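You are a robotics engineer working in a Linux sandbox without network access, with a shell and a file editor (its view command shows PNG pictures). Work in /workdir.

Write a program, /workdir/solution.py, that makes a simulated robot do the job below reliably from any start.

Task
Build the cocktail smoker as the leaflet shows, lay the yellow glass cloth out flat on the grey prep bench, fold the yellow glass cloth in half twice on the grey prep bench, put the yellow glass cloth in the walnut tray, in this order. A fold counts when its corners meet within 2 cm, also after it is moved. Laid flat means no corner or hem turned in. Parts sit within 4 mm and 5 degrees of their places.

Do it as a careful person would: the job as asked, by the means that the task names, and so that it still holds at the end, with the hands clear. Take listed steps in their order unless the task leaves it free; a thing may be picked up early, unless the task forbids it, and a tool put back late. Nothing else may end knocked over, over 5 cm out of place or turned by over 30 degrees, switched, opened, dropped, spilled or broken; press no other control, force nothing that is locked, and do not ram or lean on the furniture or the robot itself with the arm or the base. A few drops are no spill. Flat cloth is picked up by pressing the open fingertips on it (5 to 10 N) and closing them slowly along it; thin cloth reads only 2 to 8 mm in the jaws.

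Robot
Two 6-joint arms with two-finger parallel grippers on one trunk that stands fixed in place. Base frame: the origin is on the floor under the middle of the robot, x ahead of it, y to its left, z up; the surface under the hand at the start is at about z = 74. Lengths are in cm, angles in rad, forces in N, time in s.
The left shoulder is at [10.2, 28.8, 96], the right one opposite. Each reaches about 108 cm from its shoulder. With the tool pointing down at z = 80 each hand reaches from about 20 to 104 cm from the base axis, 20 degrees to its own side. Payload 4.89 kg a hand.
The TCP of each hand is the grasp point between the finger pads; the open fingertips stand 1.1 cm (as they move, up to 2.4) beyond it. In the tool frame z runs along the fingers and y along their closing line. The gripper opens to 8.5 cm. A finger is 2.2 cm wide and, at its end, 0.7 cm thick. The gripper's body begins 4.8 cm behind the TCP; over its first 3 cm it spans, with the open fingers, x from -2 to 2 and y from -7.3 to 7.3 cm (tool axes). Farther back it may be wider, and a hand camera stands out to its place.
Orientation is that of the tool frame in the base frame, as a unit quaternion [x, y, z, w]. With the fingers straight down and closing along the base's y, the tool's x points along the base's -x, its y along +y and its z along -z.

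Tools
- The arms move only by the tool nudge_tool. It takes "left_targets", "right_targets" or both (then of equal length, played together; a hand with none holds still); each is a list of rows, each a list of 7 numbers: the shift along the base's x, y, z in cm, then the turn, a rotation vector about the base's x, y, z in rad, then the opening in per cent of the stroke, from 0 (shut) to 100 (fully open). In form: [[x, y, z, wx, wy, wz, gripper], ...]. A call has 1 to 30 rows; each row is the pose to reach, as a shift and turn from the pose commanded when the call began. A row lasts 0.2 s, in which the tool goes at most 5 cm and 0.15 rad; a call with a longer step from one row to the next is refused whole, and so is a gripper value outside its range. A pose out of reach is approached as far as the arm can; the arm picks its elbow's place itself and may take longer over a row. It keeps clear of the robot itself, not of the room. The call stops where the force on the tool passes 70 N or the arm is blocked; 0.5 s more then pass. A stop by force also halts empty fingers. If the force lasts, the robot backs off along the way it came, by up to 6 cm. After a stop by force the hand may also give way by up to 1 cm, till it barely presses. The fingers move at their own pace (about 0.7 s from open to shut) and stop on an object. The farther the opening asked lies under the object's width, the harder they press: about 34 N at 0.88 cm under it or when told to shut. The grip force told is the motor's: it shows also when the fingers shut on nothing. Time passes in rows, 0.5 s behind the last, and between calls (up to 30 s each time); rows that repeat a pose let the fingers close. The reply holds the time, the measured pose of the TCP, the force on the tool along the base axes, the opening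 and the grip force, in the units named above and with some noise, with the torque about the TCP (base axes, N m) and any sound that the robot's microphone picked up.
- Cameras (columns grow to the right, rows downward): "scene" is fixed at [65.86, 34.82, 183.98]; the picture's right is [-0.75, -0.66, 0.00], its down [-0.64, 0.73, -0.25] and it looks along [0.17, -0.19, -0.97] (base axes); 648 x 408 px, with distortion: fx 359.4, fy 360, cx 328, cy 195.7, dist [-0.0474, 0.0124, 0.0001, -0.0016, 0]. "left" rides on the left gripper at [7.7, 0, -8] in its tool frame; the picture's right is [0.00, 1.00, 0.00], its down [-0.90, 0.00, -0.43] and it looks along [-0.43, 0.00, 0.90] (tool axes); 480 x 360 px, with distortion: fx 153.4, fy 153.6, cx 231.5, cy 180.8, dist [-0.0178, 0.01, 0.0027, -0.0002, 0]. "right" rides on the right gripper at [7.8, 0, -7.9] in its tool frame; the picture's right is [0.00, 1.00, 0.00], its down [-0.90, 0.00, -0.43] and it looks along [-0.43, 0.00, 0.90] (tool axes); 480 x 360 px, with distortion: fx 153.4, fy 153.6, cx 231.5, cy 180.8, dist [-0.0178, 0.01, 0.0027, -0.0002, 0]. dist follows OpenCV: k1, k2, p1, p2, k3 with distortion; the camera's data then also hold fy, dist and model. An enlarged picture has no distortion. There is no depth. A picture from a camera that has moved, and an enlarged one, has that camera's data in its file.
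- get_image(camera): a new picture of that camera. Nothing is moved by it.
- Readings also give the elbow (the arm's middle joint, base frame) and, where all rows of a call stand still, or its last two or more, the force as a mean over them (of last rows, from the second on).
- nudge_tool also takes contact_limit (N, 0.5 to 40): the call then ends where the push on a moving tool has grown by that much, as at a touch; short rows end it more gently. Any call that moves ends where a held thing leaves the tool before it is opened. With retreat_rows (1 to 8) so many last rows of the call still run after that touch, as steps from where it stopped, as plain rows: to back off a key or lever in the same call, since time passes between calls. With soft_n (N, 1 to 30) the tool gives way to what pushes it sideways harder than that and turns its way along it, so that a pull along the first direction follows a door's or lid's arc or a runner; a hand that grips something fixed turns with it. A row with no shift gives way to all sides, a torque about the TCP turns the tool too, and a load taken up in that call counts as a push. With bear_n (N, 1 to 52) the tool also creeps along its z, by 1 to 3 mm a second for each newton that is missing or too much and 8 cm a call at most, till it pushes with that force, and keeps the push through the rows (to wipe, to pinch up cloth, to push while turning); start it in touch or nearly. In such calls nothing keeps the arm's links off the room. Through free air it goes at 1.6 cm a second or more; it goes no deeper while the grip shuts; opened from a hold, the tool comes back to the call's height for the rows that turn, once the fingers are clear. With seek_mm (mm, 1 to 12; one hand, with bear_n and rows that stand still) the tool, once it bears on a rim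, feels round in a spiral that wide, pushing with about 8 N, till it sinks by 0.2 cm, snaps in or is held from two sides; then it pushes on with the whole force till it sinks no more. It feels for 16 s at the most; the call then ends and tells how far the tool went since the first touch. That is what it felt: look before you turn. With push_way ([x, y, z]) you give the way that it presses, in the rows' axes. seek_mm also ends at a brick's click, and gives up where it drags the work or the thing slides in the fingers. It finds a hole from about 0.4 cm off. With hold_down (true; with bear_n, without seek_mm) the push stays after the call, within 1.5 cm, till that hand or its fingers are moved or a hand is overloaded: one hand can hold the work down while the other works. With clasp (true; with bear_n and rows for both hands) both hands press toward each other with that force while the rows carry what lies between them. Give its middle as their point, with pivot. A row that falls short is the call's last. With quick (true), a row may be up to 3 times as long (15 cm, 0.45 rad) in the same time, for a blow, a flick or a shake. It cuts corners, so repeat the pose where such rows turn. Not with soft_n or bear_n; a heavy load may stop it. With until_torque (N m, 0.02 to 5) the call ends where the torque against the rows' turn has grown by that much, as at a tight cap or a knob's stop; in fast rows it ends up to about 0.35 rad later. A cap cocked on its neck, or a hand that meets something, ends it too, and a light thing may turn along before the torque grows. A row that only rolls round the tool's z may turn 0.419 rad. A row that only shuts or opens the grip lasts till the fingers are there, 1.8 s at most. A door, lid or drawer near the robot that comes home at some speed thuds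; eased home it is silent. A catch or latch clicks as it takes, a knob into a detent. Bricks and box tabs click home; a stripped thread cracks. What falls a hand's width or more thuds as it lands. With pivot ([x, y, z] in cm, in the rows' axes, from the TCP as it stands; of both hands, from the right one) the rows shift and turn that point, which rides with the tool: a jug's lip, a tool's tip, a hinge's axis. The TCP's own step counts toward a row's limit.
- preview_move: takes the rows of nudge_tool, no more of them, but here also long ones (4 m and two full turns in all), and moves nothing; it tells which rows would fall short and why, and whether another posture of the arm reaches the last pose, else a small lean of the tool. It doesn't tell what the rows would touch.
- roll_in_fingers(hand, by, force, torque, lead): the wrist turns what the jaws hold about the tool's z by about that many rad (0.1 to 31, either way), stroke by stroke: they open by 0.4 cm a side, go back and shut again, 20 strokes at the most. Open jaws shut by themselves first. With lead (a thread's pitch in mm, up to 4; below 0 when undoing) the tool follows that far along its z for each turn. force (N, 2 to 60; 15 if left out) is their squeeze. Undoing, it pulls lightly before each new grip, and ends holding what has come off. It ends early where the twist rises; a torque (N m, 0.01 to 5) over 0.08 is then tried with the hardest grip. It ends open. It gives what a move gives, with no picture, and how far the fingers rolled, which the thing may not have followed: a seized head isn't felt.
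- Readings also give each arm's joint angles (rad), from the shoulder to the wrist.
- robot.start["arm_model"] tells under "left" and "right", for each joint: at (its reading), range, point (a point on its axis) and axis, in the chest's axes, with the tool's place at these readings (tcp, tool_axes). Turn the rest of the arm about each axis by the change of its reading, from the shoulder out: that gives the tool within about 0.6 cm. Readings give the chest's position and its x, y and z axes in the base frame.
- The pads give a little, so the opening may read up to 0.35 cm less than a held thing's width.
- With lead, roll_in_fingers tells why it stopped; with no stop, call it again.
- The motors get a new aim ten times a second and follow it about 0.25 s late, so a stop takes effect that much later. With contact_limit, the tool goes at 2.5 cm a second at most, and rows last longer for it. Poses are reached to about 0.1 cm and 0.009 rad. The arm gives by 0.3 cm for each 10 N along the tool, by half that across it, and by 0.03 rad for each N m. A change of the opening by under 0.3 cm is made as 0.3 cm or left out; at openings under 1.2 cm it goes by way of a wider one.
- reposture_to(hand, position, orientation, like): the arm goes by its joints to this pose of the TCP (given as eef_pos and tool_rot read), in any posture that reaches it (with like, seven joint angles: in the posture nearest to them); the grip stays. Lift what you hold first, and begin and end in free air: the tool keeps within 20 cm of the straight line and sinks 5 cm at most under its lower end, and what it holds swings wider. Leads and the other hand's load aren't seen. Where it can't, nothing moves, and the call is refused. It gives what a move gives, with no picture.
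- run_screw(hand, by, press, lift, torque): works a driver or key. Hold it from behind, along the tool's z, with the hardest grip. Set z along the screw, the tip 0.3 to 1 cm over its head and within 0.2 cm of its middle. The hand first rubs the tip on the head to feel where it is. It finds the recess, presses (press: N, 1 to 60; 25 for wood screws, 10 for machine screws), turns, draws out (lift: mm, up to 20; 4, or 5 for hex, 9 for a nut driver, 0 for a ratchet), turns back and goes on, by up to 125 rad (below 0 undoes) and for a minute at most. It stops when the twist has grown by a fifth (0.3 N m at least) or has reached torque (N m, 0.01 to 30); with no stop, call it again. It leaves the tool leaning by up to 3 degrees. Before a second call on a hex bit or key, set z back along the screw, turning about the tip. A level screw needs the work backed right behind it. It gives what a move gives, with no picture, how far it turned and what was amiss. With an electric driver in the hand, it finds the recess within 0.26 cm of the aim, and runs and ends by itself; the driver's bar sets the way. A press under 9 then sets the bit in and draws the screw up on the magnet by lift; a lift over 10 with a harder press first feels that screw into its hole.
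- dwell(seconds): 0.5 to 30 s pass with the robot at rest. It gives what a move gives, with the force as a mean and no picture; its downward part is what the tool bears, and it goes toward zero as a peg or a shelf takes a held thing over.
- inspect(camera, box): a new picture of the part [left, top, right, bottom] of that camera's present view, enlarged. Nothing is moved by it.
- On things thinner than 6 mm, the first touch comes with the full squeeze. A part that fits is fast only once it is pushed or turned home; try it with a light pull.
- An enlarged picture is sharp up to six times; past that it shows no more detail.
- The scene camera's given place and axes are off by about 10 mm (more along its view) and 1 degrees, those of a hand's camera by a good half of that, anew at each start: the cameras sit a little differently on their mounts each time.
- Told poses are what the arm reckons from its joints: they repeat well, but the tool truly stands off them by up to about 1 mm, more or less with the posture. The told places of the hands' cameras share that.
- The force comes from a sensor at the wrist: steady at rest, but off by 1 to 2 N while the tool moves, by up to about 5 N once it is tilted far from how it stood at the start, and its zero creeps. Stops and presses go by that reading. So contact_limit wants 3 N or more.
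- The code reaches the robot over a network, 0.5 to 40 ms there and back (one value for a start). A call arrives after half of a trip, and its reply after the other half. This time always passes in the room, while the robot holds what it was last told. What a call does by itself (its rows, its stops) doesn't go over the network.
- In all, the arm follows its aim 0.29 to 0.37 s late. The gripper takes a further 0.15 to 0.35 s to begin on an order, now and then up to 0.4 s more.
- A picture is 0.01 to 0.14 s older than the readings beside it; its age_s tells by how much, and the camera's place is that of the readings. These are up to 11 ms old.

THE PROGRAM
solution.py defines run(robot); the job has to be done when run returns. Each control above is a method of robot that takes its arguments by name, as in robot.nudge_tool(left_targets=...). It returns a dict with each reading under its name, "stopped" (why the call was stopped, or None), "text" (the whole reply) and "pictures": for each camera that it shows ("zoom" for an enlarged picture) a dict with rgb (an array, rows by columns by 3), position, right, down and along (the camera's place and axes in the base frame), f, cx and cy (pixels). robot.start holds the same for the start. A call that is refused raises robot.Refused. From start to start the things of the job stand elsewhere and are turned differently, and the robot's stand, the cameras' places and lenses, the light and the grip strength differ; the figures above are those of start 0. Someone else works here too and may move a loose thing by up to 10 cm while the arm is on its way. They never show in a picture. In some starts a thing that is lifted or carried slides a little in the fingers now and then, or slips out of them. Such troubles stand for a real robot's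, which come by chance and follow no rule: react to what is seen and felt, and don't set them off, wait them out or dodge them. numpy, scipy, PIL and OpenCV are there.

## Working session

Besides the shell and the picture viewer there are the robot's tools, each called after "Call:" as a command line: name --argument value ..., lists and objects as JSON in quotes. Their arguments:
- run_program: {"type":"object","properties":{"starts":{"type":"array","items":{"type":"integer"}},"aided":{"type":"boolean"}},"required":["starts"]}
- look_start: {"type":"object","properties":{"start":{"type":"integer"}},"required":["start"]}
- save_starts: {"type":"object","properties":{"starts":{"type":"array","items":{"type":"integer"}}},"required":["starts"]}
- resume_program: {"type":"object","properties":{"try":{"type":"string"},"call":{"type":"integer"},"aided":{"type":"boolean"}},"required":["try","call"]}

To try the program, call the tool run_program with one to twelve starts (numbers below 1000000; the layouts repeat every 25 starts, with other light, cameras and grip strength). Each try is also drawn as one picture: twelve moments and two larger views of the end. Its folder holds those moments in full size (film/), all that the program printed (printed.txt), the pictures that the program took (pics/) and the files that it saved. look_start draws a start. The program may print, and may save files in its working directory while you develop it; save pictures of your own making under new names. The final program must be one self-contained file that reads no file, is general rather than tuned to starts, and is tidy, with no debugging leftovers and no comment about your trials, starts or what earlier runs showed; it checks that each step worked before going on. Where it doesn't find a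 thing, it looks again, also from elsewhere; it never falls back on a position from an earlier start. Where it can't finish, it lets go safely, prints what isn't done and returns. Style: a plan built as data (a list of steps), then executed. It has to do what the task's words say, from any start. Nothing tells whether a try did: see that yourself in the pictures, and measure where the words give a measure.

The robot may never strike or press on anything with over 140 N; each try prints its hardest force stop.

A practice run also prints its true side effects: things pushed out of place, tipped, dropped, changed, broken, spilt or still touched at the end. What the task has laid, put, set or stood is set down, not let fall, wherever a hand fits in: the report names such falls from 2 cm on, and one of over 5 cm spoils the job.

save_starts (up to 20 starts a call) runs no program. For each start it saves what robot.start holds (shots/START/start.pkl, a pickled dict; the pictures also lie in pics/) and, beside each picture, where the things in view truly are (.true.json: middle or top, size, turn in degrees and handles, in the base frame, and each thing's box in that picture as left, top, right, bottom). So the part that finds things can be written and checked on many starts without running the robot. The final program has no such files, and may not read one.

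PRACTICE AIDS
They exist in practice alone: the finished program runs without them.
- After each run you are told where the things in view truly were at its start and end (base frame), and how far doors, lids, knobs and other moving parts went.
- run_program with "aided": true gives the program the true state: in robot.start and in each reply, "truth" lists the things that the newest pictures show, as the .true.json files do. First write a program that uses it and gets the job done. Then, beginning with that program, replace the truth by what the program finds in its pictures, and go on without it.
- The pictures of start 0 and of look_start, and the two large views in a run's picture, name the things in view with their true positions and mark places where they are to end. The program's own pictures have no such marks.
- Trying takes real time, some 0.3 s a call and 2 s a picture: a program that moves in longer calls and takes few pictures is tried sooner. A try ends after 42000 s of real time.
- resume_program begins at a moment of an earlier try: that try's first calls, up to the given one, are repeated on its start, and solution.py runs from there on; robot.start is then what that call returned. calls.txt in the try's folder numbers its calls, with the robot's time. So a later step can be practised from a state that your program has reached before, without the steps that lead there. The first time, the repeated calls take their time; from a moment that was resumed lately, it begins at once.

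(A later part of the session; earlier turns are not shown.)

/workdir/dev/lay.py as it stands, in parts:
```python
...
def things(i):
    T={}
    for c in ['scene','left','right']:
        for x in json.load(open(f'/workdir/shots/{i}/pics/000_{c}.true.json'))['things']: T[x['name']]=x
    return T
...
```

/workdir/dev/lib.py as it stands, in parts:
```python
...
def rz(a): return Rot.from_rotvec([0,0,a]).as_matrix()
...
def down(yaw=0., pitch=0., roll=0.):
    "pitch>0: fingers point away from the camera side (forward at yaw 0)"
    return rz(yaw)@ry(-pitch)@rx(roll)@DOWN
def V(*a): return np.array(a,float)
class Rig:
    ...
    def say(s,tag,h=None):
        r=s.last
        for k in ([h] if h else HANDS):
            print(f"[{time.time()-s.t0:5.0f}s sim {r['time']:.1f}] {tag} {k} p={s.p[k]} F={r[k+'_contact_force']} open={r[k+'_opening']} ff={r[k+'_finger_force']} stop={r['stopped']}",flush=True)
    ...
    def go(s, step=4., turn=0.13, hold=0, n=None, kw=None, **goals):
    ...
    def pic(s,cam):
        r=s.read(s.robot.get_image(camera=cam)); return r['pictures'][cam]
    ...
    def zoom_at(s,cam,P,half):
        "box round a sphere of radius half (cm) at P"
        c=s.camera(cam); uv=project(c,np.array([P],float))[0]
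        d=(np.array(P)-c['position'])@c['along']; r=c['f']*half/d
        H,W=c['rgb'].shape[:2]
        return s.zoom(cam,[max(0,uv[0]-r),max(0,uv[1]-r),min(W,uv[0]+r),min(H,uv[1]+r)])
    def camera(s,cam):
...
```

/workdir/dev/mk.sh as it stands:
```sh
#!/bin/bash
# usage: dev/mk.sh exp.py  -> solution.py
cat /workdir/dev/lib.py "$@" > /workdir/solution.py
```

```bash
cd /workdir; cat dev/e6.py; cat dev/e10.py; cat dev/e4.py; cat dev/lay.py; cat shots/0/pics/000_scene.true.json | head -120
```

```text
def run(robot):
    g=Rig(robot); g.pic('scene'); c=g.cloth()
    C=np.array(c['own_corners'])
    A=(C[2]+C[3])/2; B=(C[0]+C[1])/2; u=(A-B)/np.linalg.norm(A-B); ang=np.arctan2(u[1],u[0])
    A=A-1.2*u; B=B+1.2*u; L=np.linalg.norm(A-B); mid=(A+B)/2
    Y=(np.pi/2,np.pi/2)
    w=pair(mid,ang,L,yaws=Y)
    g.go(left=(w['left'][0]+V(-3,0,20),w['left'][1],55),right=(w['right'][0]+V(-3,0,20),w['right'][1],55))
    pinch2(g,{h:w[h][:2] for h in w},width=55); g.cloth()
    g.zoom_at('right',tip(g,'right'),6)
    L+=0.3
    through(g,[pair(mid+V(0,0,z),ang,L,yaws=Y) for z in (3,10,17,23)]); g.say('up'); gaps(g.cloth())
    g.zoom_at('right',tip(g,'right')-V(0,0,8),8)
    f=V(u[1],-u[0],0)
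    through(g,[pair(mid+f*(3-x)+V(0,0,z),ang,L,yaws=Y) for x,z in ((0,21),(4,17),(12,10),(19,4),(23,0.8))],step=1.5); g.say('laid'); gaps(g.cloth())
    g.zoom_at('right',tip(g,'right'),8)
    g.go(left=(None,None,30),right=(None,None,30),hold=1); gaps(g.cloth())
    g.go(left=(g.p['left']+V(0,0,10),None,None),right=(g.p['right']+V(0,0,10),None,None),step=2)
    g.go(left=(g.p['left']+V(0,0,15),None,None),right=(g.p['right']+V(0,0,15),None,None))
    park(g)
    g.zoom_at('scene',[72,3,74],20); gaps(g.cloth())

def run(robot):
    g=Rig(robot); g.pic('scene'); c=g.cloth()
    C=np.array(c['own_corners']); C[:,2]=74
    a=(C[0]+C[1])/2; b=(C[2]+C[3])/2; v=(b-a)/np.linalg.norm(b-a); u=V(v[1],-v[0],0); ang=np.arctan2(u[1],u[0])
    A=(a+b)/2-1.5*u; B=(a+b)/2-18.3*u; L=np.linalg.norm(A-B); mid=(A+B)/2
    def two(m,L):
        return {'left':(m+u*L/2,down(ang-np.pi,0.),None),'right':(m-u*L/2,down(ang,0.25),None)}
    print(g.last['left_joint angles'])
    w=two(mid,L)
    g.go(left=([72,15,97],down(ang-np.pi/2),55))
    g.go(left=(w['left'][0]+V(0,0,15),w['left'][1],55),right=(w['right'][0]+V(-3,-5,15),w['right'][1],55)); g.say('over')
    print(g.last['left_joint angles'])
    pinch2(g,{h:w[h][:2] for h in w},width=55); g.cloth()
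    g.zoom_at('right',tip(g,'right'),6); g.zoom_at('left',tip(g,'left'),6)
    L+=0.3
    through(g,[two(mid+V(0,0,z),L) for z in (3,10,17)]); g.say('up'); gaps(g.cloth())
    g.zoom_at('right',tip(g,'right')-V(0,0,6),8); g.zoom_at('left',tip(g,'left')-V(0,0,6),8)
    through(g,[two(mid+v*(3-x)+V(0,0,z),L) for x,z in ((0,14.5),(3,11.5),(8,7),(13,3),(16,0.8))],step=1.5); g.say('laid'); gaps(g.cloth())
    g.zoom_at('right',tip(g,'right'),8)
    g.go(left=(None,None,30),right=(None,None,30),hold=1); gaps(g.cloth())
    g.go(left=(g.p['left']+V(0,0,10),None,None),right=(g.p['right']+V(0,0,10),None,None),step=2)
    g.go(left=([70,25,100],down(-np.pi/2),None),right=([58,-30,100],down(),None))
    park(g)
    g.zoom_at('scene',[70,-2,74],15); gaps(g.cloth())

def run(robot):
    g=Rig(robot); g.pic('scene'); g.g['right']=g.g['left']=0; c=g.cloth()
    L=35.3
    way=[pair([72,0,103],np.pi/2,L)]+[pair([72,-10*a,103],np.pi/2-a*1.35,L) for a in np.linspace(0.1,1,10)]
    through(g,way); g.say('turned'); g.cloth(); g.zoom_at('scene',[72,0,90],30)
    way=[pair([73+6*a,-10+22.5*a,100-25.5*min(1,a*1.1)],0.22*(1-a),L) for a in np.linspace(0,1,12)]
    through(g,way,step=1.5); g.say('laid'); g.cloth(); g.zoom_at('scene',[79,0,74],28)
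    g.go(left=(None,None,40),right=(None,None,40),hold=3); g.cloth()
    g.go(left=(g.p['left']+V(-2,3,10),None,None),right=(g.p['right']+V(0,0,10),None,None),step=2); g.cloth()
    park(g)
    g.zoom_at('scene',[79,0,74],28); sides(g.cloth())
import json,numpy as np
def things(i):
    T={}
    for c in ['scene','left','right']:
        for x in json.load(open(f'/workdir/shots/{i}/pics/000_{c}.true.json'))['things']: T[x['name']]=x
    return T
def poly(c,sx,sy,yaw):
    a=np.radians(yaw); R=np.array([[np.cos(a),-np.sin(a)],[np.sin(a),np.cos(a)]])
    return np.array([[sx,sy],[-sx,sy],[-sx,-sy],[sx,-sy]])/2@R.T+np.array(c[:2])
if __name__=='__main__':
  for i in range(25):
    T=things(i); t=T['cloth tray']; s=T['serving slate']
    tp=poly(t['top'],25,31,t['yaw']); sp=poly(s['centre'],12,12,s['yaw'])
    k=tp[:,1].argmax(); m=sp[:,1].argmin()
    print(i,'tray top',tp[k].round(1),'x',tp[:,0].min().round(1),tp[:,0].max().round(1),'slate low',sp[m].round(1),'gap',(sp[m,1]-tp[k,1]).round(1),'stack',s['centre'][1], 'edge',T['grey prep bench']['top'][0]-39.5)
{"time_s": 0.0, "things": [{"name": "serving slate", "centre": [67.6, 31.7, 75.1], "size": [12.0, 12.0, 2.2], "yaw": -116.0, "tilt": 0, "foot_top_z": [74.0, 76.2], "box": [305, 255, 357, 308]}, {"name": "small rocks glass", "centre": [90.2, 48.8, 77.8], "size": [5.8, 5.7, 7.5], "yaw": -44.0, "tilt": 0, "foot_top_z": [74.0, 81.5], "box": [221, 262, 247, 282]}, {"name": "oak smoker top", "centre": [93.7, 28.8, 77.0], "size": [7.2, 7.2, 4.2], "yaw": -179.0, "tilt": 0, "foot_top_z": [74.9, 79.1], "box": [262, 204, 285, 228]}, {"name": "steel burner cup", "centre": [84.3, 37.9, 76.2], "size": [3.2, 3.2, 2.7], "yaw": -179.0, "tilt": 0, "foot_top_z": [74.9, 77.6], "box": [269, 253, 280, 264]}, {"name": "dark smoker lid", "centre":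 [83.4, 31.5, 75.9], "size": [4.5, 4.5, 2.0], "yaw": 87.0, "tilt": 0, "foot_top_z": [74.9, 76.9], "box": [285, 237, 300, 252]}, {"name": "yellow glass cloth", "centre": [81.9, -1.3, 76.0], "corners": [[84.1, -10.0, 74.1], [95.0, 2.1, 74.1], [82.0, 10.9, 74.1], [70.1, -5.6, 74.4]], "top_z": 80.5, "own_corners": [[84.1, -10.0, 74.1], [72.7, -2.2, 74.4], [70.1, -5.6, 74.4], [95.0, 2.1, 74.1]], "lies_open": 0.34, "box": [327, 145, 402, 208]}, {"name": "grey prep bench", "top": [96.8, 2.3, 74.0], "size": [184.0, 79.0], "yaw": -90.0}, {"name": "cloth tray", "top": [75.5, -36.6, 74.6], "size": [23.8, 29.8], "yaw": -86.0}, {"name": "walnut tray", "centre": [75.5, -36.6, 75.3], "size": [25.0, 31.0, 2.6], "yaw": -86.0, "tilt": 0, "foot_top_z": [74.0, 76.6], "box": [389, 59, 481, 163]}, {"name": "smoker board", "centre": [89.4, 33.5, 74.4], "size": [19.0, 18.0, 0.9], "yaw": -89.0, "tilt": 0, "foot_top_z": [74.0, 74.9], "box": [233, 197, 316, 281]}]}
```

View /workdir/start0/pics/000_scene.png

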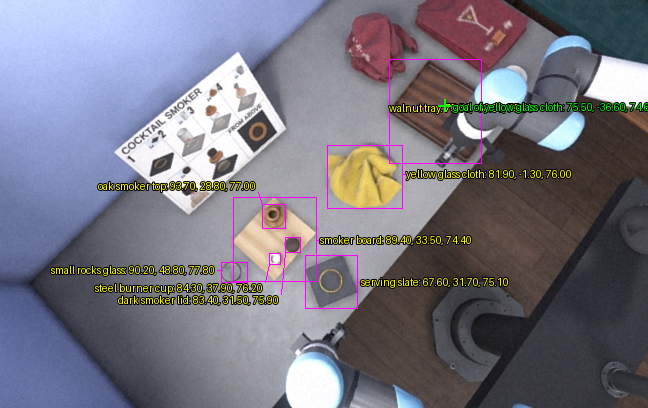

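```bash
cd /workdir; ls runs; ls view; ls runs/001*/pics runs/002*/pics 2>/dev/null | head -50; cat runs/016_start0/printed.txt
```

```text
003_start4
004_start4
005_start0
006_start0
007_start0
008_start0
009_start0
010_start0
011_start0
012_start0
013_start0
014_start0
015_start0
016_start0
017_start0
018_start0
a.png
b.png
   cloth {'centre': [69.9, 4.7, 74.2], 'top_z': 75.6, 'own_corners': [[78.3, -10.1, 74.3], [78.1, -9.5, 74.1], [80.1, 17.9, 74.1], [80.6, 17.2, 74.1]], 'lies_open': 0.51}
[-0.063, 0.18, 0.0, 1.663, 1.838, 1.569, -0.059]
[    5s sim 158.4] over left p=[77.74  4.01 89.04] F=[-0.7, 0.2, 1.0] open=4.65 ff=0.1 stop=None
[    5s sim 158.4] over right p=[58.02  0.34 88.98] F=[0.5, -0.3, 0.6] open=4.67 ff=0.1 stop=None
[0.319, 0.862, 0.0, 0.979, 1.84, 1.564, -2.904]
[   27s sim 166.1] pinch left p=[77.83  3.97 76.55] F=[-1.2, 0.2, 6.1] open=0.25 ff=33.7 stop=None
[   27s sim 166.1] pinch right p=[60.49  5.38 76.63] F=[-0.3, 0.7, 7.5] open=0.33 ff=33.8 stop=None
   cloth {'centre': [70.1, 4.6, 74.3], 'top_z': 76.1, 'own_corners': [[78.7, -8.1, 74.3], [78.6, -7.8, 74.1], [80.5, 15.8, 74.1], [80.6, 15.1, 74.2]], 'lies_open': 0.45}
[   44s sim 169.0] up left p=[77.83  4.   93.11] F=[-1.7, 0.2, 0.0] open=0.25 ff=33.5 stop=None
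[   44s sim 169.0] up right p=[60.29  5.26 92.95] F=[2.2, -0.5, -0.1] open=0.33 ff=33.3 stop=None
   cloth {'centre': [70.0, 4.5, 84.9], 'top_z': 92.4, 'own_corners': [[79.7, 2.3, 79.1], [79.0, 2.2, 78.6], [79.2, 4.9, 78.1], [79.6, 4.8, 79.6]], 'lies_open': 0.08}
   gaps {'10': 0.9, '20': 2.8, '21': 2.8, '30': 2.6, '31': 2.8, '32': 1.6}
[   64s sim 173.6] laid left p=[76.84 -8.99 77.22] F=[-3.3, 0.8, 1.6] open=0.25 ff=33.5 stop=None
[   64s sim 173.6] laid right p=[59.28 -7.48 77.21] F=[3.6, -0.6, 2.4] open=0.4 ff=34.1 stop=None
   cloth {'centre': [69.6, -3.2, 74.5], 'top_z': 76.9, 'own_corners': [[80.1, -0.2, 74.2], [79.6, 1.8, 74.1], [79.6, 2.6, 74.1], [79.7, 2.0, 74.3]], 'lies_open': 0.25}
   gaps {'10': 2.1, '20': 2.8, '21': 0.8, '30': 2.2, '31': 0.3, '32': 0.6}
   cloth {'centre': [69.7, -3.2, 74.5], 'top_z': 76.8, 'own_corners': [[80.2, -0.2, 74.2], [79.7, 1.8, 74.1], [79.7, 2.7, 74.1], [79.8, 2.1, 74.3]], 'lies_open': 0.26}
   gaps {'10': 2.1, '20': 2.9, '21': 0.9, '30': 2.3, '31': 0.4, '32': 0.6}
   cloth {'centre': [69.7, -3.3, 74.5], 'top_z': 76.5, 'own_corners': [[80.2, -0.2, 74.2], [79.8, 1.8, 74.1], [79.7, 2.7, 74.1], [79.8, 2.2, 74.3]], 'lies_open': 0.27}
   gaps {'10': 2.0, '20': 2.9, '21': 0.9, '30': 2.4, '31': 0.4, '32': 0.5}
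```

```bash
cd /workdir; ls runs/003_start4/pics runs/004_start4/pics; cat runs/004_start4/printed.txt | head -30; cat dev/e1.py; cat dev/mont.py; python3 - <<'E'
import sys; sys.path.insert(0,'dev')
from lay import *
for i in range(25):
    T=things(i)
    print(i, *[f"{n.split()[-1]}:{T[n]['centre']} t{T[n]['tilt']}" for n in ['serving slate','small rocks glass','oak smoker top','steel burner cup','dark smoker lid'] if n in T], 'board',T['smoker board']['centre'][:2],T['smoker board']['yaw'])
E
```

```text
runs/003_start4/pics:
000_left.json
000_left.png
000_right.json
000_right.png
000_scene.json
000_scene.png
001_zoom.json
001_zoom.png
002_zoom.json
002_zoom.png
003_zoom.json
003_zoom.png
004_zoom.json
004_zoom.png
005_zoom.json
005_zoom.png
006_zoom.json
006_zoom.png
007_zoom.json
007_zoom.png
008_zoom.json
008_zoom.png
009_zoom.json
009_zoom.png
010_zoom.json
010_zoom.png
012_left.json
012_left.png

runs/004_start4/pics:
000_left.json
000_left.png
000_right.json
000_right.png
000_scene.json
000_scene.png
002_right.json
002_right.png
003_zoom.json
003_zoom.png
006_right.json
006_right.png
007_zoom.json
007_zoom.png
009_zoom.json
009_zoom.png
012_zoom.json
012_zoom.png
014_zoom.json
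014_zoom.png
016_scene.json
016_scene.png
018_left.json
018_left.png
   cloth {'centre': [81.9, -1.3, 76.0], 'top_z': 80.5, 'own_corners': [[84.1, -10.0, 74.1], [72.7, -2.2, 74.4], [70.1, -5.6, 74.4], [95.0, 2.1, 74.1]], 'lies_open': 0.34}
[    2s sim 2.8] over left p=[ 59.97  45.04 104.97] F=[-0.2, 0.1, -0.5] open=8.51 ff=0.0 stop=None
[    2s sim 2.8] over right p=[78.02 -1.27 94.98] F=[-0.2, 0.0, -1.2] open=8.51 ff=0.0 stop=None
[    5s sim 6.2] above right p=[71.81 -4.51 79.98] F=[-0.1, 0.0, -0.6] open=3.81 ff=0.2 stop=None
[   11s sim 8.7] touch right p=[71.8  -4.5  76.56] F=[-0.2, 0.7, 0.6] open=3.81 ff=0.1 stop=stopped in row 9 (right hand): the force on the tool changed by as much as was asked; the commanded pose now lies on the row's line, as far along as the tool got
time: 8.7
left_eef_pos: [59.97, 45.02, 104.97]
left_tool_rot: [0.0, 1.0, 0.0, 0.0]
left_contact_force: [0.4, 0.2, -0.2]
left_ft_torque: [-0.02, 0.04, 0.0]
left_opening: 8.51
left_finger_force: 0.0
left_joint angles: [-0.307, 0.101, 0.0, 1.705, 1.805, 1.571, -0.305]
left_elbow: [10.31, 42.61, 138.3]
right_eef_pos: [71.8, -4.5, 76.56]
right_tool_rot: [0.487, 0.873, 0.001, -0.001]
right_contact_force: [-0.2, 0.7, 0.6]
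right_ft_torque: [-0.06, -0.04, 0.02]
right_opening: 3.81
right_finger_force: 0.1
right_joint angles: [0.339, 0.871, 0.0, 1.314, 2.183, 1.567, 1.356]
right_elbow: [36.39, -30.51, 123.4]
right joints allow a turn about the tool's z of: [1.571, -4.363]
chest position: [-0.0, 0.0, 96.01]
chest axes: [[1.0, 0.0, 0.0], [0.0, 1.0, 0.0], [0.0, 0.0, 1.0]]
stopped in row 9 (right hand): the force on the tool changed by as much as was asked; the commanded pose now lies on the row's line, as far along as the tool got
[   35s sim 17.2] pinch right p=[71.89 -4.57 76.77] F=[0.8, 0.0, 7.2] open=0.24 ff=14.7 stop=None
time: 17.2
left_eef_pos: [59.96, 45.02, 104.98]
left_tool_rot: [0.0, 1.0, 0.0, 0.0]

def run(robot):
    g=Rig(robot); c=g.cloth()
    C=np.array(c['own_corners']); mid=np.array(c['centre'])
    g.go(left=([60,45,105],down(),None), right=([78,mid[1],95],down(),None)); g.say('over')
    g.pic('right'); g.zoom_at('right',mid,15)
    k=C[2]; d=V(0.85,0.52,0)  # towards the inside of the cloth
    yaw=np.arctan2(d[1],d[0])-np.pi/2
    P=k+d*2.0
    g.go(right=([P[0],P[1],80],down(yaw),45)); g.say('above','right')
    g.pic('right'); g.zoom_at('right',P,6)
    r=g.go(right=([P[0],P[1],74.5],None,None),step=0.5,kw=dict(contact_limit=4)); g.say('touch','right'); print(r['text'])
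    g.zoom_at('right',P,6)
    r=g.go(right=(None,None,0),n=10,hold=3,kw=dict(bear_n=7)); g.say('pinch','right'); print(r['text'])
    g.zoom_at('right',P,6); g.cloth()
    g.go(right=([P[0],P[1],82],None,None),step=1.5); g.say('lift','right')
    g.zoom_at('right',g.p['right'],6); g.cloth()
    g.go(right=([78,mid[1],125],None,None),step=3); g.say('lift','right')
    g.pic('scene'); g.cloth()
    g.go(left=([78,mid[1]+28,105],down(-np.pi/2,1.1),None)); g.say('look')
    g.pic('left'); g.cloth()
import sys, cv2, numpy as np
def mont(ims, cols, out, scale=1.0, labels=None):
    ims=[cv2.imread(i) if isinstance(i,str) else i for i in ims]
    ims=[cv2.resize(i,None,fx=scale,fy=scale,interpolation=cv2.INTER_AREA if scale<1 else cv2.INTER_CUBIC) for i in ims]
    h=max(i.shape[0] for i in ims); w=max(i.shape[1] for i in ims)
    rows=(len(ims)+cols-1)//cols
    M=np.zeros((rows*h,cols*w,3),np.uint8)
    for k,i in enumerate(ims):
        if i.ndim==2: i=cv2.cvtColor(i,cv2.COLOR_GRAY2BGR)
        r,c=divmod(k,cols); M[r*h:r*h+i.shape[0],c*w:c*w+i.shape[1]]=i
        if labels: cv2.putText(M,str(labels[k]),(c*w+4,r*h+16),0,0.55,(0,255,0),2)
    cv2.imwrite(out,M)
if __name__=='__main__':
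    out=sys.argv[1]; cols=int(sys.argv[2]); sc=float(sys.argv[3]); fs=sys.argv[4:]
    mont(fs,cols,out,sc,[f.split('/')[-1][:-4] for f in fs])
0 slate:[67.6, 31.7, 75.1] t0 glass:[90.2, 48.8, 77.8] t0 top:[93.7, 28.8, 77.0] t0 cup:[84.3, 37.9, 76.2] t0 lid:[83.4, 31.5, 75.9] t0 board [89.4, 33.5] -89.0Traceback (most recent call last):
  File "<stdin>", line 5, in <module>
KeyError: 'smoker board'
```

```bash
cd /workdir; python3 - <<'E'
import sys; sys.path.insert(0,'dev')
from lay import *
for i in range(25):
    T=things(i)
    print(i, *[f"{n.split()[-1]}:{T[n]['centre']} t{T[n]['tilt']}" for n in ['serving slate','small rocks glass','oak smoker top','steel burner cup','dark smoker lid'] if n in T], 'board',(T['smoker board']['centre'][:2],T['smoker board']['yaw']) if 'smoker board' in T else None)
E
python3 dev/mont.py view/a.png 3 0.8 runs/003_start4/pics/00[1-9]_zoom.png
```

```text
0 slate:[67.6, 31.7, 75.1] t0 glass:[90.2, 48.8, 77.8] t0 top:[93.7, 28.8, 77.0] t0 cup:[84.3, 37.9, 76.2] t0 lid:[83.4, 31.5, 75.9] t0 board ([89.4, 33.5], -89.0)
1 slate:[66.4, 44.3, 75.1] t0 glass:[85.7, 58.8, 77.8] t0 top:[90.9, 35.4, 77.0] t0 cup:[80.4, 49.0, 76.2] t0 lid:[80.7, 42.1, 75.9] t0 board None
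2 slate:[64.6, 37.2, 75.1] t0 glass:[96.2, 48.8, 78.3] t14 top:[88.6, 38.9, 77.0] t0 cup:[81.3, 53.7, 76.2] t0 lid:[80.4, 35.3, 75.9] t0 board ([84.8, 44.1], -95.0)
3 slate:[65.5, 27.3, 75.1] t0 glass:[96.6, 39.6, 78.4] t20 top:[95.0, 26.7, 77.0] t0 cup:[81.0, 44.5, 75.4] t76 lid:[82.3, 34.0, 75.9] t0 board ([87.0, 33.0], -83.0)
4 slate:[65.4, 30.4, 75.1] t0 glass:[93.4, 38.5, 78.7] t0 top:[96.1, 25.8, 76.7] t17 cup:[82.5, 40.6, 76.2] t0 lid:[77.6, 27.8, 75.6] t18 board ([87.1, 35.7], -96.0)
5 slate:[66.8, 45.9, 75.1] t0 glass:[88.9, 48.5, 78.7] t0 top:[95.8, 37.4, 76.7] t19 cup:[79.6, 45.6, 76.2] t0 lid:[85.6, 35.7, 75.9] t0 board None
6 slate:[65.1, 29.4, 75.1] t0 glass:[94.0, 46.1, 78.4] t17 top:[90.8, 28.7, 77.0] t0 cup:[82.8, 42.3, 76.2] t0 lid:[79.0, 29.3, 75.9] t0 board ([84.8, 36.4], -99.0)
7 slate:[66.4, 44.5, 75.1] t0 glass:[89.0, 63.5, 77.8] t0 top:[96.2, 39.5, 77.0] t0 cup:[84.3, 52.6, 76.2] t0 lid:[80.2, 40.8, 75.9] t0 board ([88.5, 47.4], -99.0)
8 slate:[66.8, 35.5, 75.1] t0 glass:[95.2, 54.0, 77.8] t0 top:[95.3, 35.2, 77.0] t0 cup:[82.1, 46.2, 76.2] t0 lid:[82.3, 31.8, 75.9] t0 board None
9 slate:[71.8, 42.8, 75.1] t0 glass:[94.7, 63.1, 77.8] t0 top:[95.9, 38.7, 76.6] t15 cup:[86.5, 59.1, 76.2] t0 lid:[85.5, 39.4, 75.7] t18 board None
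10 slate:[67.2, 53.3, 75.1] t0 glass:[86.1, 63.8, 77.8] t0 top:[92.3, 42.7, 77.0] t0 cup:[82.3, 48.8, 76.2] t0 lid:[82.5, 40.6, 75.9] t0 board ([87.2, 47.0], -97.0)
11 slate:[66.9, 54.8, 75.1] t0 glass:[93.5, 63.1, 78.7] t0 top:[94.2, 48.8, 77.0] t0 cup:[82.8, 59.9, 76.2] t0 lid:[81.2, 48.6, 75.9] t0 board None
12 slate:[66.5, 29.5, 75.1] t0 glass:[97.3, 46.6, 77.8] t0 top:[93.3, 29.8, 77.0] t0 cup:[82.5, 22.5, 75.4] t76 lid:[82.8, 43.8, 75.9] t0 board ([86.8, 34.7], -90.0)
13 slate:[68.5, 44.1, 75.1] t0 glass:[91.9, 58.7, 78.7] t0 top:[93.6, 41.3, 77.0] t0 cup:[84.0, 52.8, 76.2] t0 lid:[83.6, 46.7, 75.9] t0 board None
14 slate:[67.8, 35.7, 75.1] t0 glass:[96.2, 59.2, 77.8] t0 top:[90.4, 36.1, 77.0] t0 cup:[83.9, 51.4, 76.2] t0 lid:[81.8, 39.0, 75.9] t0 board ([87.1, 43.1], -94.0)
15 slate:[67.3, 31.6, 75.1] t0 glass:[93.8, 53.9, 77.8] t0 top:[93.0, 30.3, 77.0] t0 cup:[82.4, 48.2, 76.2] t0 lid:[82.8, 38.9, 75.9] t0 board ([88.3, 39.5], -93.0)
16 slate:[68.1, 55.5, 75.1] t0 glass:[93.2, 62.0, 78.6] t0 top:[94.5, 48.8, 77.0] t0 cup:[81.9, 61.6, 76.2] t0 lid:[83.3, 53.4, 75.9] t0 board None
17 slate:[65.4, 36.7, 75.1] t0 glass:[88.7, 44.4, 78.7] t0 top:[92.3, 27.2, 77.0] t0 cup:[84.0, 28.7, 76.2] t0 lid:[77.2, 28.2, 75.7] t21 board ([86.8, 35.6], -90.0)
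18 slate:[67.0, 40.6, 75.1] t0 glass:[95.5, 54.9, 78.4] t17 top:[93.7, 35.5, 77.0] t0 cup:[82.0, 47.9, 76.2] t0 lid:[83.6, 35.4, 75.9] t0 board None
19 slate:[66.2, 24.9, 75.1] t0 glass:[95.0, 42.2, 78.6] t0 top:[90.9, 28.7, 77.0] t0 cup:[83.5, 42.4, 76.2] t0 lid:[79.8, 26.6, 75.9] t0 board ([86.1, 35.0], -91.0)
20 slate:[65.7, 37.0, 75.1] t0 glass:[95.0, 39.7, 78.7] t0 top:[94.9, 26.3, 76.7] t17 cup:[81.8, 42.4, 76.2] t0 lid:[79.2, 28.4, 75.7] t21 board None
21 slate:[66.9, 30.9, 75.1] t0 glass:[94.8, 44.9, 78.6] t0 top:[91.4, 31.2, 77.0] t0 cup:[82.1, 34.8, 76.2] t0 lid:[80.2, 26.4, 75.9] t0 board None
22 slate:[65.7, 30.8, 75.1] t0 glass:[91.0, 47.7, 77.8] t0 top:[95.2, 26.5, 77.0] t0 cup:[86.5, 28.6, 76.2] t0 lid:[79.5, 25.9, 75.9] t0 board ([85.8, 33.0], -81.0)
23 slate:[65.5, 30.3, 75.1] t0 glass:[86.2, 53.5, 77.8] t0 top:[94.1, 35.8, 77.0] t0 cup:[83.2, 36.2, 76.2] t0 lid:[82.1, 29.1, 75.6] t17 board ([86.8, 39.8], -90.0)
24 slate:[68.5, 41.9, 75.1] t0 glass:[95.5, 47.8, 78.7] t0 top:[93.2, 36.2, 77.0] t0 cup:[81.9, 55.7, 75.5] t74 lid:[80.6, 35.4, 75.9] t0 board None
```

View /workdir/view/a.png

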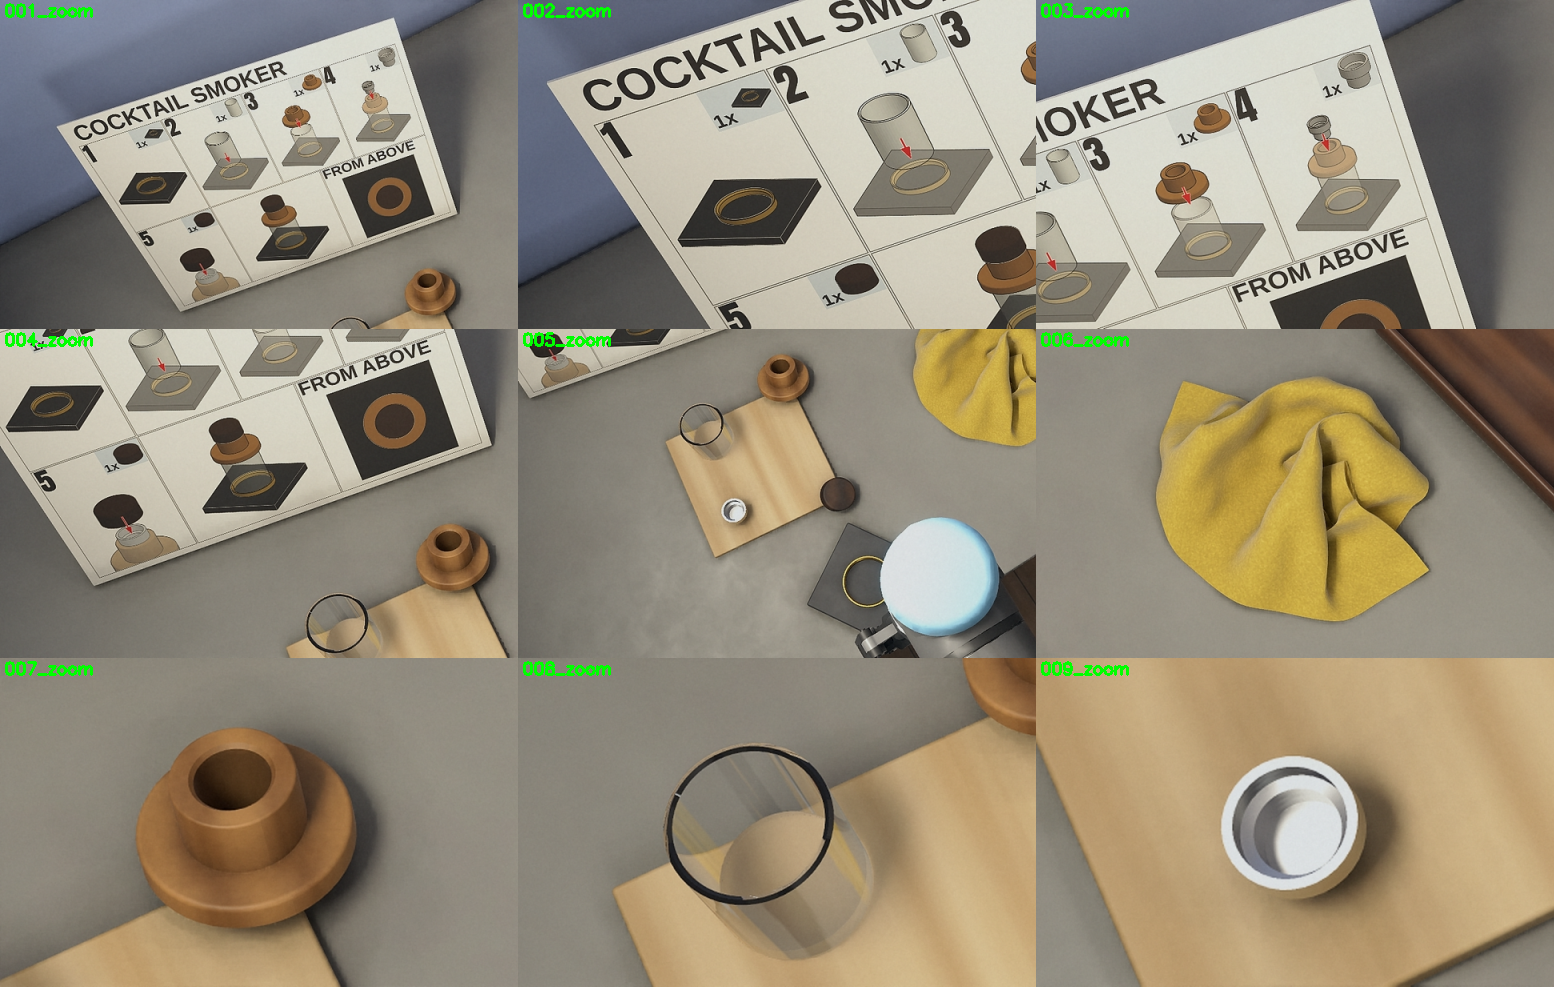

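```bash
cd /workdir; cat runs/003_start4/pics/007_zoom.json; echo; cat runs/003_start4/pics/012_left.json; echo
cat > dev/s1.py <<'E'

def campose(target,dist,az,el,roll=0.):
    "tool pose whose camera looks at target from azimuth az (direction of view), el off vertical; target sits 12 deg above picture centre"
    R=down(az,el-np.radians(25.3-8))
    d=rz(az)@V(np.sin(el),0,-np.cos(el))
    cam=np.array(target,float)-dist*d
    return cam-R@V(7.7,0,-8),R
def view(g,target,half,dist,az,el,h='left'):
    p,R=campose(target,dist,az,el)
    g.go(**{h:(p,R,100)},hold=1)
    if np.linalg.norm(g.p[h]-p)>0.5: print('short',p,g.p[h])
    return g.zoom_at(h,target,half)
def T(g,n): 
    x=g.truth[n]; print('   ',n,x['centre'],x['tilt'],x['foot_top_z']); return np.array(x['centre'])
def run(robot):
    g=Rig(robot); g.camera('left')
    S=T(g,'serving slate')
    g.go(left=([82,42,105],down(),100)); g.pic('left')
    for d,az,el in ((24,0,0.1),(24,-1.4,0.5),(24,1.4,0.5),(22,0,0.9),(34,0,0.3)):
        view(g,S+V(0,0,1),5,d,az,el)
    base=76
    for name,half,gz,w in (('small rocks glass',5.5,1.5,100),('oak smoker top',5,0.7,80),('steel burner cup',2.6,0.0,60),('dark smoker lid',3.2,0.4,75)):
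        P=T(g,name); top=g.truth[name]['foot_top_z'][1]
        g.go(left=(g.p['left']*V(1,1,0)+V(0,0,100),None,100))
        view(g,P,half,26,0,0.15); view(g,P,half,28,0,0.6)
        yaw=0 if name[0] in 'so' and name[1]!='t' else 1.2
        R=down(yaw)
        g.go(left=(V(P[0],P[1],top+8),R,w),hold=1); g.zoom_at('left',P,half)
        g.go(left=(V(P[0],P[1],top-gz+(0.5 if name[0] in 'd' or name[1]=='t' else 0)),R,w),step=1.5,hold=1); g.say('at','left'); g.zoom_at('left',P,half)
        g.go(left=(None,None,0)); g.say('shut','left'); T(g,name)
        g.go(left=(g.p['left']+V(0,0,14),None,None),step=2,hold=1); g.pic('left'); g.zoom_at('left',g.p['left'],half+1); Q=T(g,name); g.say('up','left')
        foot=g.truth[name]['foot_top_z'][0]; off=g.p['left']-V(Q[0],Q[1],foot)
        g.go(left=(V(S[0],S[1],max(base+4,foot))+off,None,None),step=3)
        g.go(left=(V(S[0],S[1],base+1.5)+off,None,None),step=2,hold=1);  g.zoom_at('left',V(S[0],S[1],base+1),half+2); T(g,name)
        g.go(left=(V(S[0],S[1],base-3)+off,None,None),step=0.3,kw=dict(contact_limit=5)); g.say('down','left'); g.zoom_at('left',V(S[0],S[1],base+1),half+2); T(g,name)
        g.go(left=(None,None,w)); g.go(left=(g.p['left']+V(0,0,10),None,None),step=2)
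        g.pic('left'); P=T(g,name); base=g.truth[name]['foot_top_z'][1]
        view(g,P,half+1,24,0,0.3); view(g,P,half+1,24,0,1.35)
        g.go(left=(V(55,S[1],103),down(),100))
E
dev/mk.sh dev/cl.py dev/s1.py
```

```text
{"position": [50.73, 33.31, 187.21], "right": [-0.5209, -0.8536, 0.0], "down": [-0.8146, 0.497, -0.299], "along": [0.2552, -0.1557, -0.9542], "f": 4505.6, "cx": 990.1, "cy": 462.3, "age_s": 0.045}
{"position": [48.15, 27.85, 112.75], "right": [-0.0012, 1.0, 0.0001], "down": [0.9029, 0.0012, 0.4298], "along": [0.4298, 0.0006, -0.9029], "f": 153.4, "cx": 231.5, "cy": 180.8, "fy": 153.6, "dist": [-0.0178, 0.01, 0.0027, -0.0002, 0], "model": "radial", "age_s": 0.04}
```

Call:
run_program --starts '[0]' --aided true

```text
start 0: the program ran to its end; ended at 144 s after 116 calls; force stops 0; side effects: none; picture: runs/019_start0/film.png
truly, at the start (base frame, cm): serving slate middle [67.6, 31.7, 75.1], turned -116.0 degrees; small rocks glass middle [90.2, 48.8, 77.8], turned -44.0 degrees; oak smoker top middle [93.7, 28.8, 77.0], turned -179.0 degrees; steel burner cup middle [84.3, 37.9, 76.2], turned -179.0 degrees; dark smoker lid middle [83.4, 31.5, 75.9], turned 87.0 degrees; yellow glass cloth middle [81.9, -1.3, 76.0], its own corners [[84.1, -10.0, 74.1], [72.7, -2.2, 74.4], [70.1, -5.6, 74.4], [95.0, 2.1, 74.1]], 34% lying open; grey prep bench top [96.8, 2.3, 74.0], turned -90.0 degrees; cloth tray top [75.5, -36.6, 74.6], turned -86.0 degrees; walnut tray middle [75.5, -36.6, 75.3], turned -86.0 degrees; smoker board middle [89.4, 33.5, 74.4], turned -89.0 degrees
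truly, at the end (base frame, cm): serving slate middle [67.6, 31.7, 75.1], turned -116.0 degrees; small rocks glass middle [67.7, 31.6, 79.2], turned -44.0 degrees; oak smoker top middle [67.7, 31.6, 84.2], turned -179.0 degrees; dark smoker lid middle [67.7, 31.6, 87.3], turned 87.0 degrees; yellow glass cloth middle [81.9, -1.3, 76.0], its own corners [[84.1, -10.0, 74.1], [72.7, -2.2, 74.4], [70.1, -5.6, 74.4], [95.0, 2.1, 74.1]], 34% lying open; grey prep bench top [96.8, 2.3, 74.0], turned -90.0 degrees; cloth tray top [75.5, -36.6, 74.6], turned -86.0 degrees; walnut tray middle [75.5, -36.6, 75.3], turned -86.0 degrees; smoker board middle [89.4, 33.5, 74.4], turned -89.0 degrees
F=[-0.5, -0.1, 0.5] open=6.85 ff=0.0 stop=None
[   69s sim 60.5] shut left p=[93.72 28.77 78.8 ] F=[-1.6, -0.5, 5.3] open=4.2 ff=32.9 stop=None
    oak smoker top [93.7, 28.8, 77.0] 0 [74.9, 79.1]
    oak smoker top [93.7, 28.9, 90.7] 0 [88.6, 92.8]
[   74s sim 62.8] up left p=[93.72 28.81 92.48] F=[-0.3, 0.3, -0.7] open=4.2 ff=33.5 stop=None
    oak smoker top [67.7, 31.7, 86.4] 0 [84.3, 88.5]
[   86s sim 69.4] down left p=[67.67 31.62 86.04] F=[-0.3, 0.3, 1.4] open=4.2 ff=32.7 stop=stopped in row 10 (left hand): the force on the tool changed by as much as was asked; the commanded pose now lies on the row's line, as far along as the tool got
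    oak smoker top [67.7, 31.6, 84.2] 0 [82.1, 86.3]
    oak smoker top [67.7, 31.6, 84.2] 0 [82.1, 86.3]
    steel burner cup [84.3, 37.9, 76.2] 0 [74.9, 77.6]
[  107s sim 90.0] at left p=[84.23 37.86 78.12] F=[-0.1, 0.1, 0.9] open=5.08 ff=0.0 stop=None
[  109s sim 91.3] shut left p=[84.23 37.87 78.15] F=[-0.4, -0.2, 1.3] open=3.15 ff=33.9 stop=None
    steel burner cup [84.3, 37.9, 76.3] 0 [74.9, 77.6]
    steel burner cup [84.3, 37.9, 90.3] 0 [88.9, 91.6]
[  113s sim 93.6] up left p=[84.23 37.87 92.17] F=[-0.6, 0.2, -0.1] open=3.15 ff=33.8 stop=None
    steel burner cup [67.6, 31.7, 89.2] 0 [87.9, 90.6]
[  122s sim 99.7] down left p=[67.6  31.65 88.58] F=[-0.1, -0.1, 1.6] open=3.15 ff=33.9 stop=stopped in row 11 (left hand): the force on the tool changed by as much as was asked; the commanded pose now lies on the row's line, as far along as the tool got
    steel burner cup [67.6, 31.7, 86.6] 0 [85.3, 88.0]
    steel burner cup [67.6, 31.7, 86.0] 0 [84.7, 87.4]
    dark smoker lid [83.4, 31.5, 75.9] 0 [74.9, 76.9]
[  144s sim 122.0] at left p=[83.41 31.46 76.98] F=[0.0, -0.2, 0.9] open=6.33 ff=0.1 stop=None
[  148s sim 123.9] shut left p=[83.42 31.47 77.01] F=[-0.1, 0.0, 0.7] open=4.47 ff=34.0 stop=None
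    dark smoker lid [83.5, 31.5, 75.9] 0 [74.9, 76.9]
    dark smoker lid [83.4, 31.5, 89.9] 0 [88.9, 90.9]
[  152s sim 126.2] up left p=[83.42 31.47 91.  ] F=[0.0, -0.1, -0.2] open=4.47 ff=33.6 stop=None
    dark smoker lid [67.6, 31.7, 89.9] 0 [88.9, 90.9]
[  162s sim 132.5] down left p=[67.7  31.64 88.43] F=[-0.6, -0.3, 2.1] open=4.47 ff=33.6 stop=stopped in row 12 (left hand): the force on the tool changed by as much as was asked; the commanded pose now lies on the row's line, as far along as the tool got
    dark smoker lid [67.7, 31.6, 87.3] 0 [86.3, 88.3]
    dark smoker lid [67.7, 31.6, 87.3] 0 [86.3, 88.3]
```

```bash
cd /workdir; head -22 runs/019_start0/printed.txt; ls runs/019_start0/pics | grep png | tr '\n' ' '; python3 dev/mont.py view/a.png 5 0.75 $(ls runs/019_start0/pics/*.png | grep -v /000_ | head -25)
```

```text
    serving slate [67.6, 31.7, 75.1] 0 [74.0, 76.2]
    small rocks glass [90.2, 48.8, 77.8] 0 [74.0, 81.5]
short [92.72 48.8  94.43] [91.32 48.02 94.69]
[   26s sim 27.6] at left p=[90.18 48.78 80.02] F=[-0.4, 0.0, 0.9] open=8.53 ff=0.1 stop=None
[   30s sim 29.9] shut left p=[90.17 48.77 80.04] F=[0.1, 0.3, 0.9] open=5.72 ff=33.0 stop=None
    small rocks glass [90.2, 48.8, 77.8] 0 [74.0, 81.5]
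    small rocks glass [90.2, 48.9, 91.7] 0 [88.0, 95.5]
[   34s sim 32.2] up left p=[90.19 48.83 94.04] F=[-0.1, -0.1, -1.5] open=5.72 ff=33.7 stop=None
    small rocks glass [67.7, 31.6, 81.3] 0 [77.5, 85.0]
[   46s sim 39.6] down left p=[67.63 31.59 81.47] F=[0.3, 0.0, 0.6] open=5.67 ff=33.8 stop=stopped in row 10 (left hand): the force on the tool changed by as much as was asked; the commanded pose now lies on the row's line, as far along as the tool got
    small rocks glass [67.7, 31.6, 79.2] 0 [75.4, 82.9]
    small rocks glass [67.7, 31.6, 79.2] 0 [75.4, 82.9]
    oak smoker top [93.7, 28.8, 77.0] 0 [74.9, 79.1]
short [96.22 28.8  93.63] [91.02 29.09 94.36]
[   65s sim 58.4] at left p=[93.69 28.81 78.44] F=[-0.5, -0.1, 0.5] open=6.85 ff=0.0 stop=None
[   69s sim 60.5] shut left p=[93.72 28.77 78.8 ] F=[-1.6, -0.5, 5.3] open=4.2 ff=32.9 stop=None
    oak smoker top [93.7, 28.8, 77.0] 0 [74.9, 79.1]
    oak smoker top [93.7, 28.9, 90.7] 0 [88.6, 92.8]
[   74s sim 62.8] up left p=[93.72 28.81 92.48] F=[-0.3, 0.3, -0.7] open=4.2 ff=33.5 stop=None
    oak smoker top [67.7, 31.7, 86.4] 0 [84.3, 88.5]
[   86s sim 69.4] down left p=[67.67 31.62 86.04] F=[-0.3, 0.3, 1.4] open=4.2 ff=32.7 stop=stopped in row 10 (left hand): the force on the tool changed by as much as was asked; the commanded pose now lies on the row's line, as far along as the tool got
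    oak smoker top [67.7, 31.6, 84.2] 0 [82.1, 86.3]
000_left.png 000_right.png 000_scene.png 002_left.png 004_zoom.png 007_zoom.png 010_zoom.png 012_zoom.png 015_zoom.png 018_zoom.png 021_zoom.png 023_zoom.png 025_zoom.png 029_left.png 030_zoom.png 034_zoom.png 036_zoom.png 040_left.png 042_zoom.png 045_zoom.png 050_zoom.png 052_zoom.png 054_zoom.png 057_zoom.png 060_left.png 061_zoom.png 065_zoom.png 067_zoom.png 071_left.png 073_zoom.png 076_zoom.png 081_zoom.png 083_zoom.png 085_zoom.png 088_zoom.png 091_left.png 092_zoom.png 096_zoom.png 098_zoom.png 102_left.png 104_zoom.png 107_zoom.png 112_zoom.png 114_zoom.png 116_zoom.png 119_zoom.png 122_left.png 123_zoom.png 127_zoom.png 129_zoom.png 132_left.png 135_zoom.png 137_zoom.png 
```

View /workdir/view/a.png

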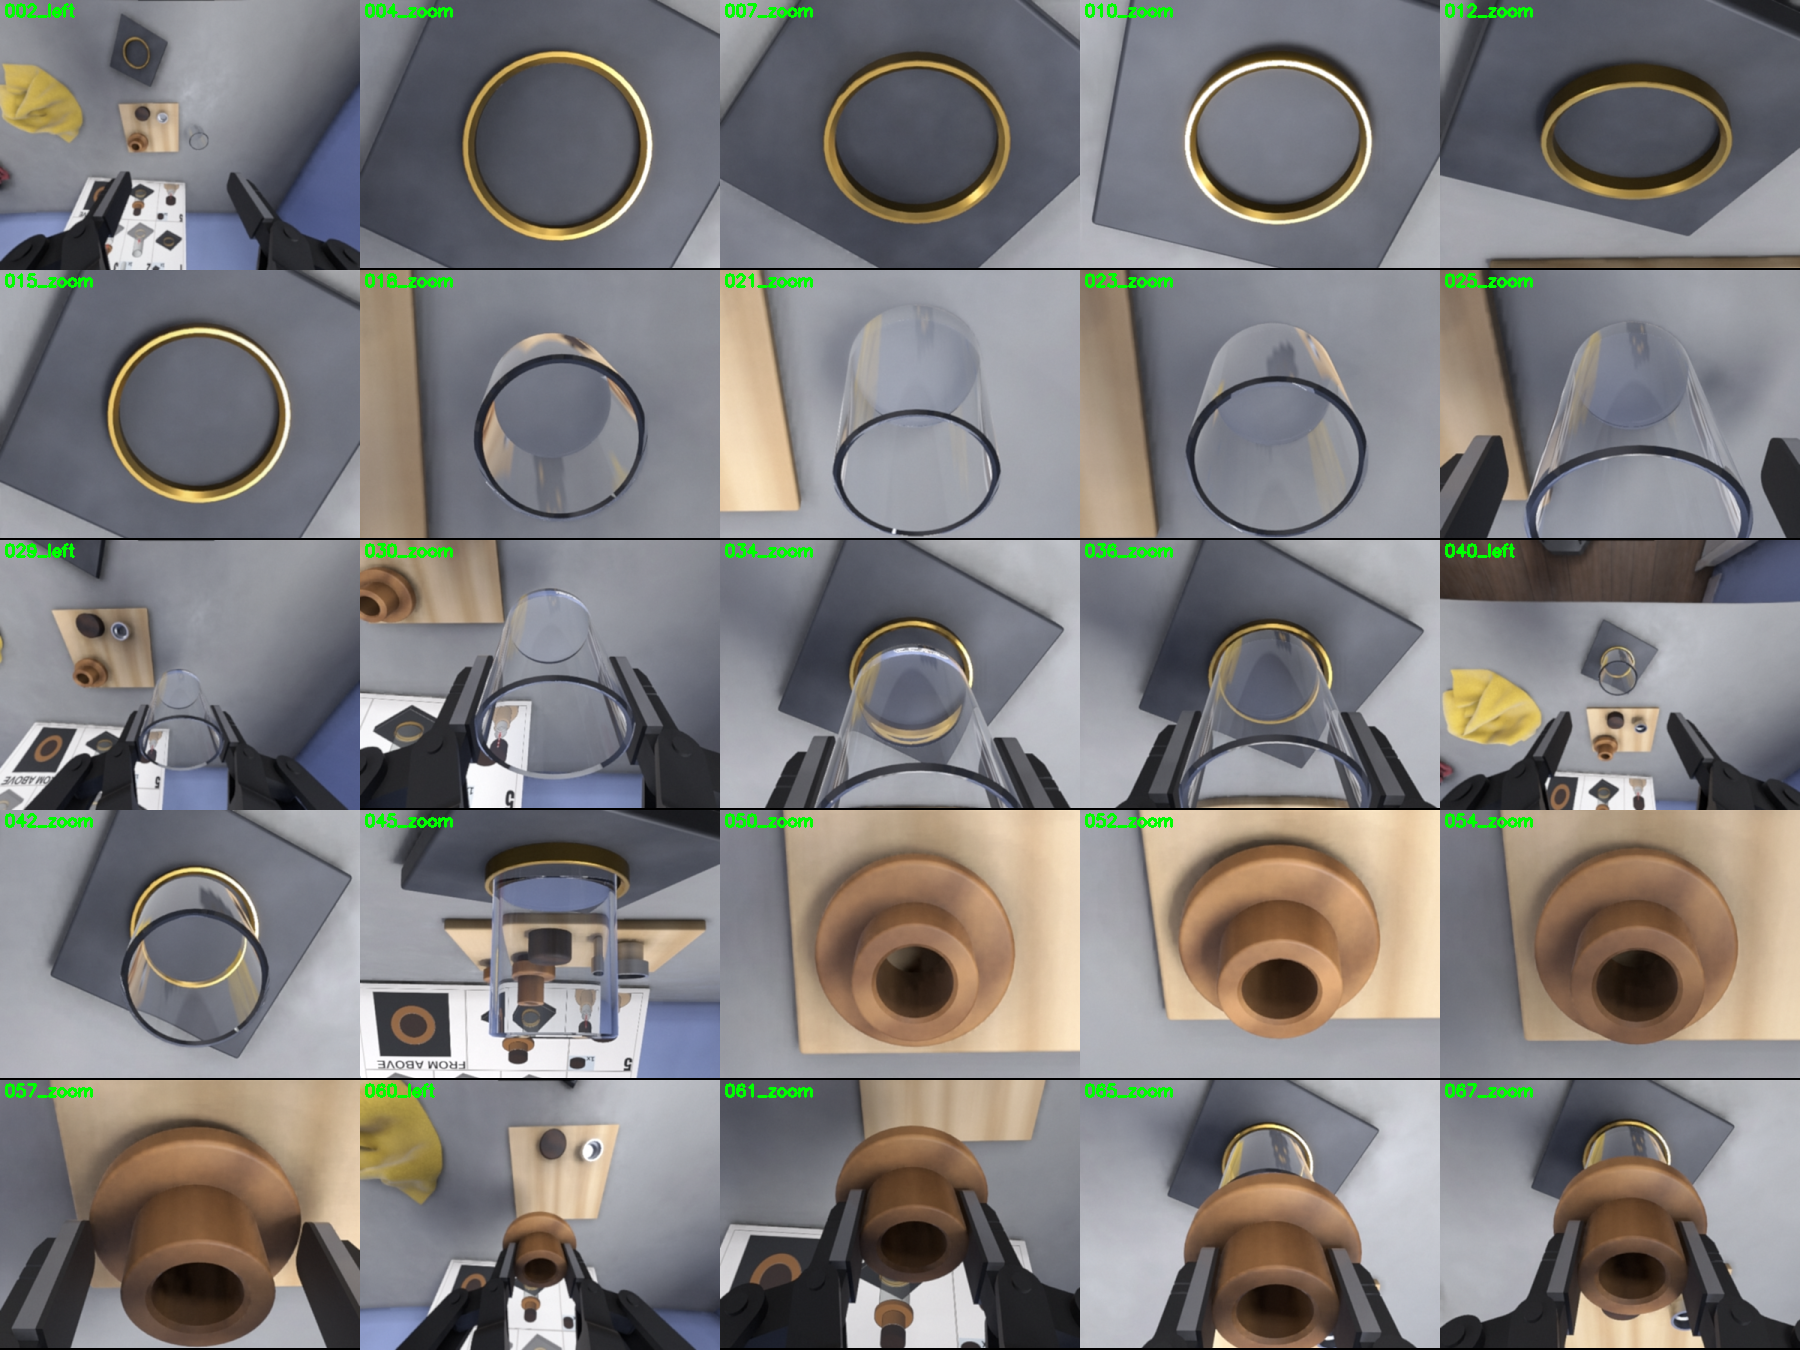

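```bash
cd /workdir; python3 dev/mont.py view/a.png 5 0.75 $(ls runs/019_start0/pics/*.png | grep -v /000_ | tail -n +26)
```

```text
(no output)
```

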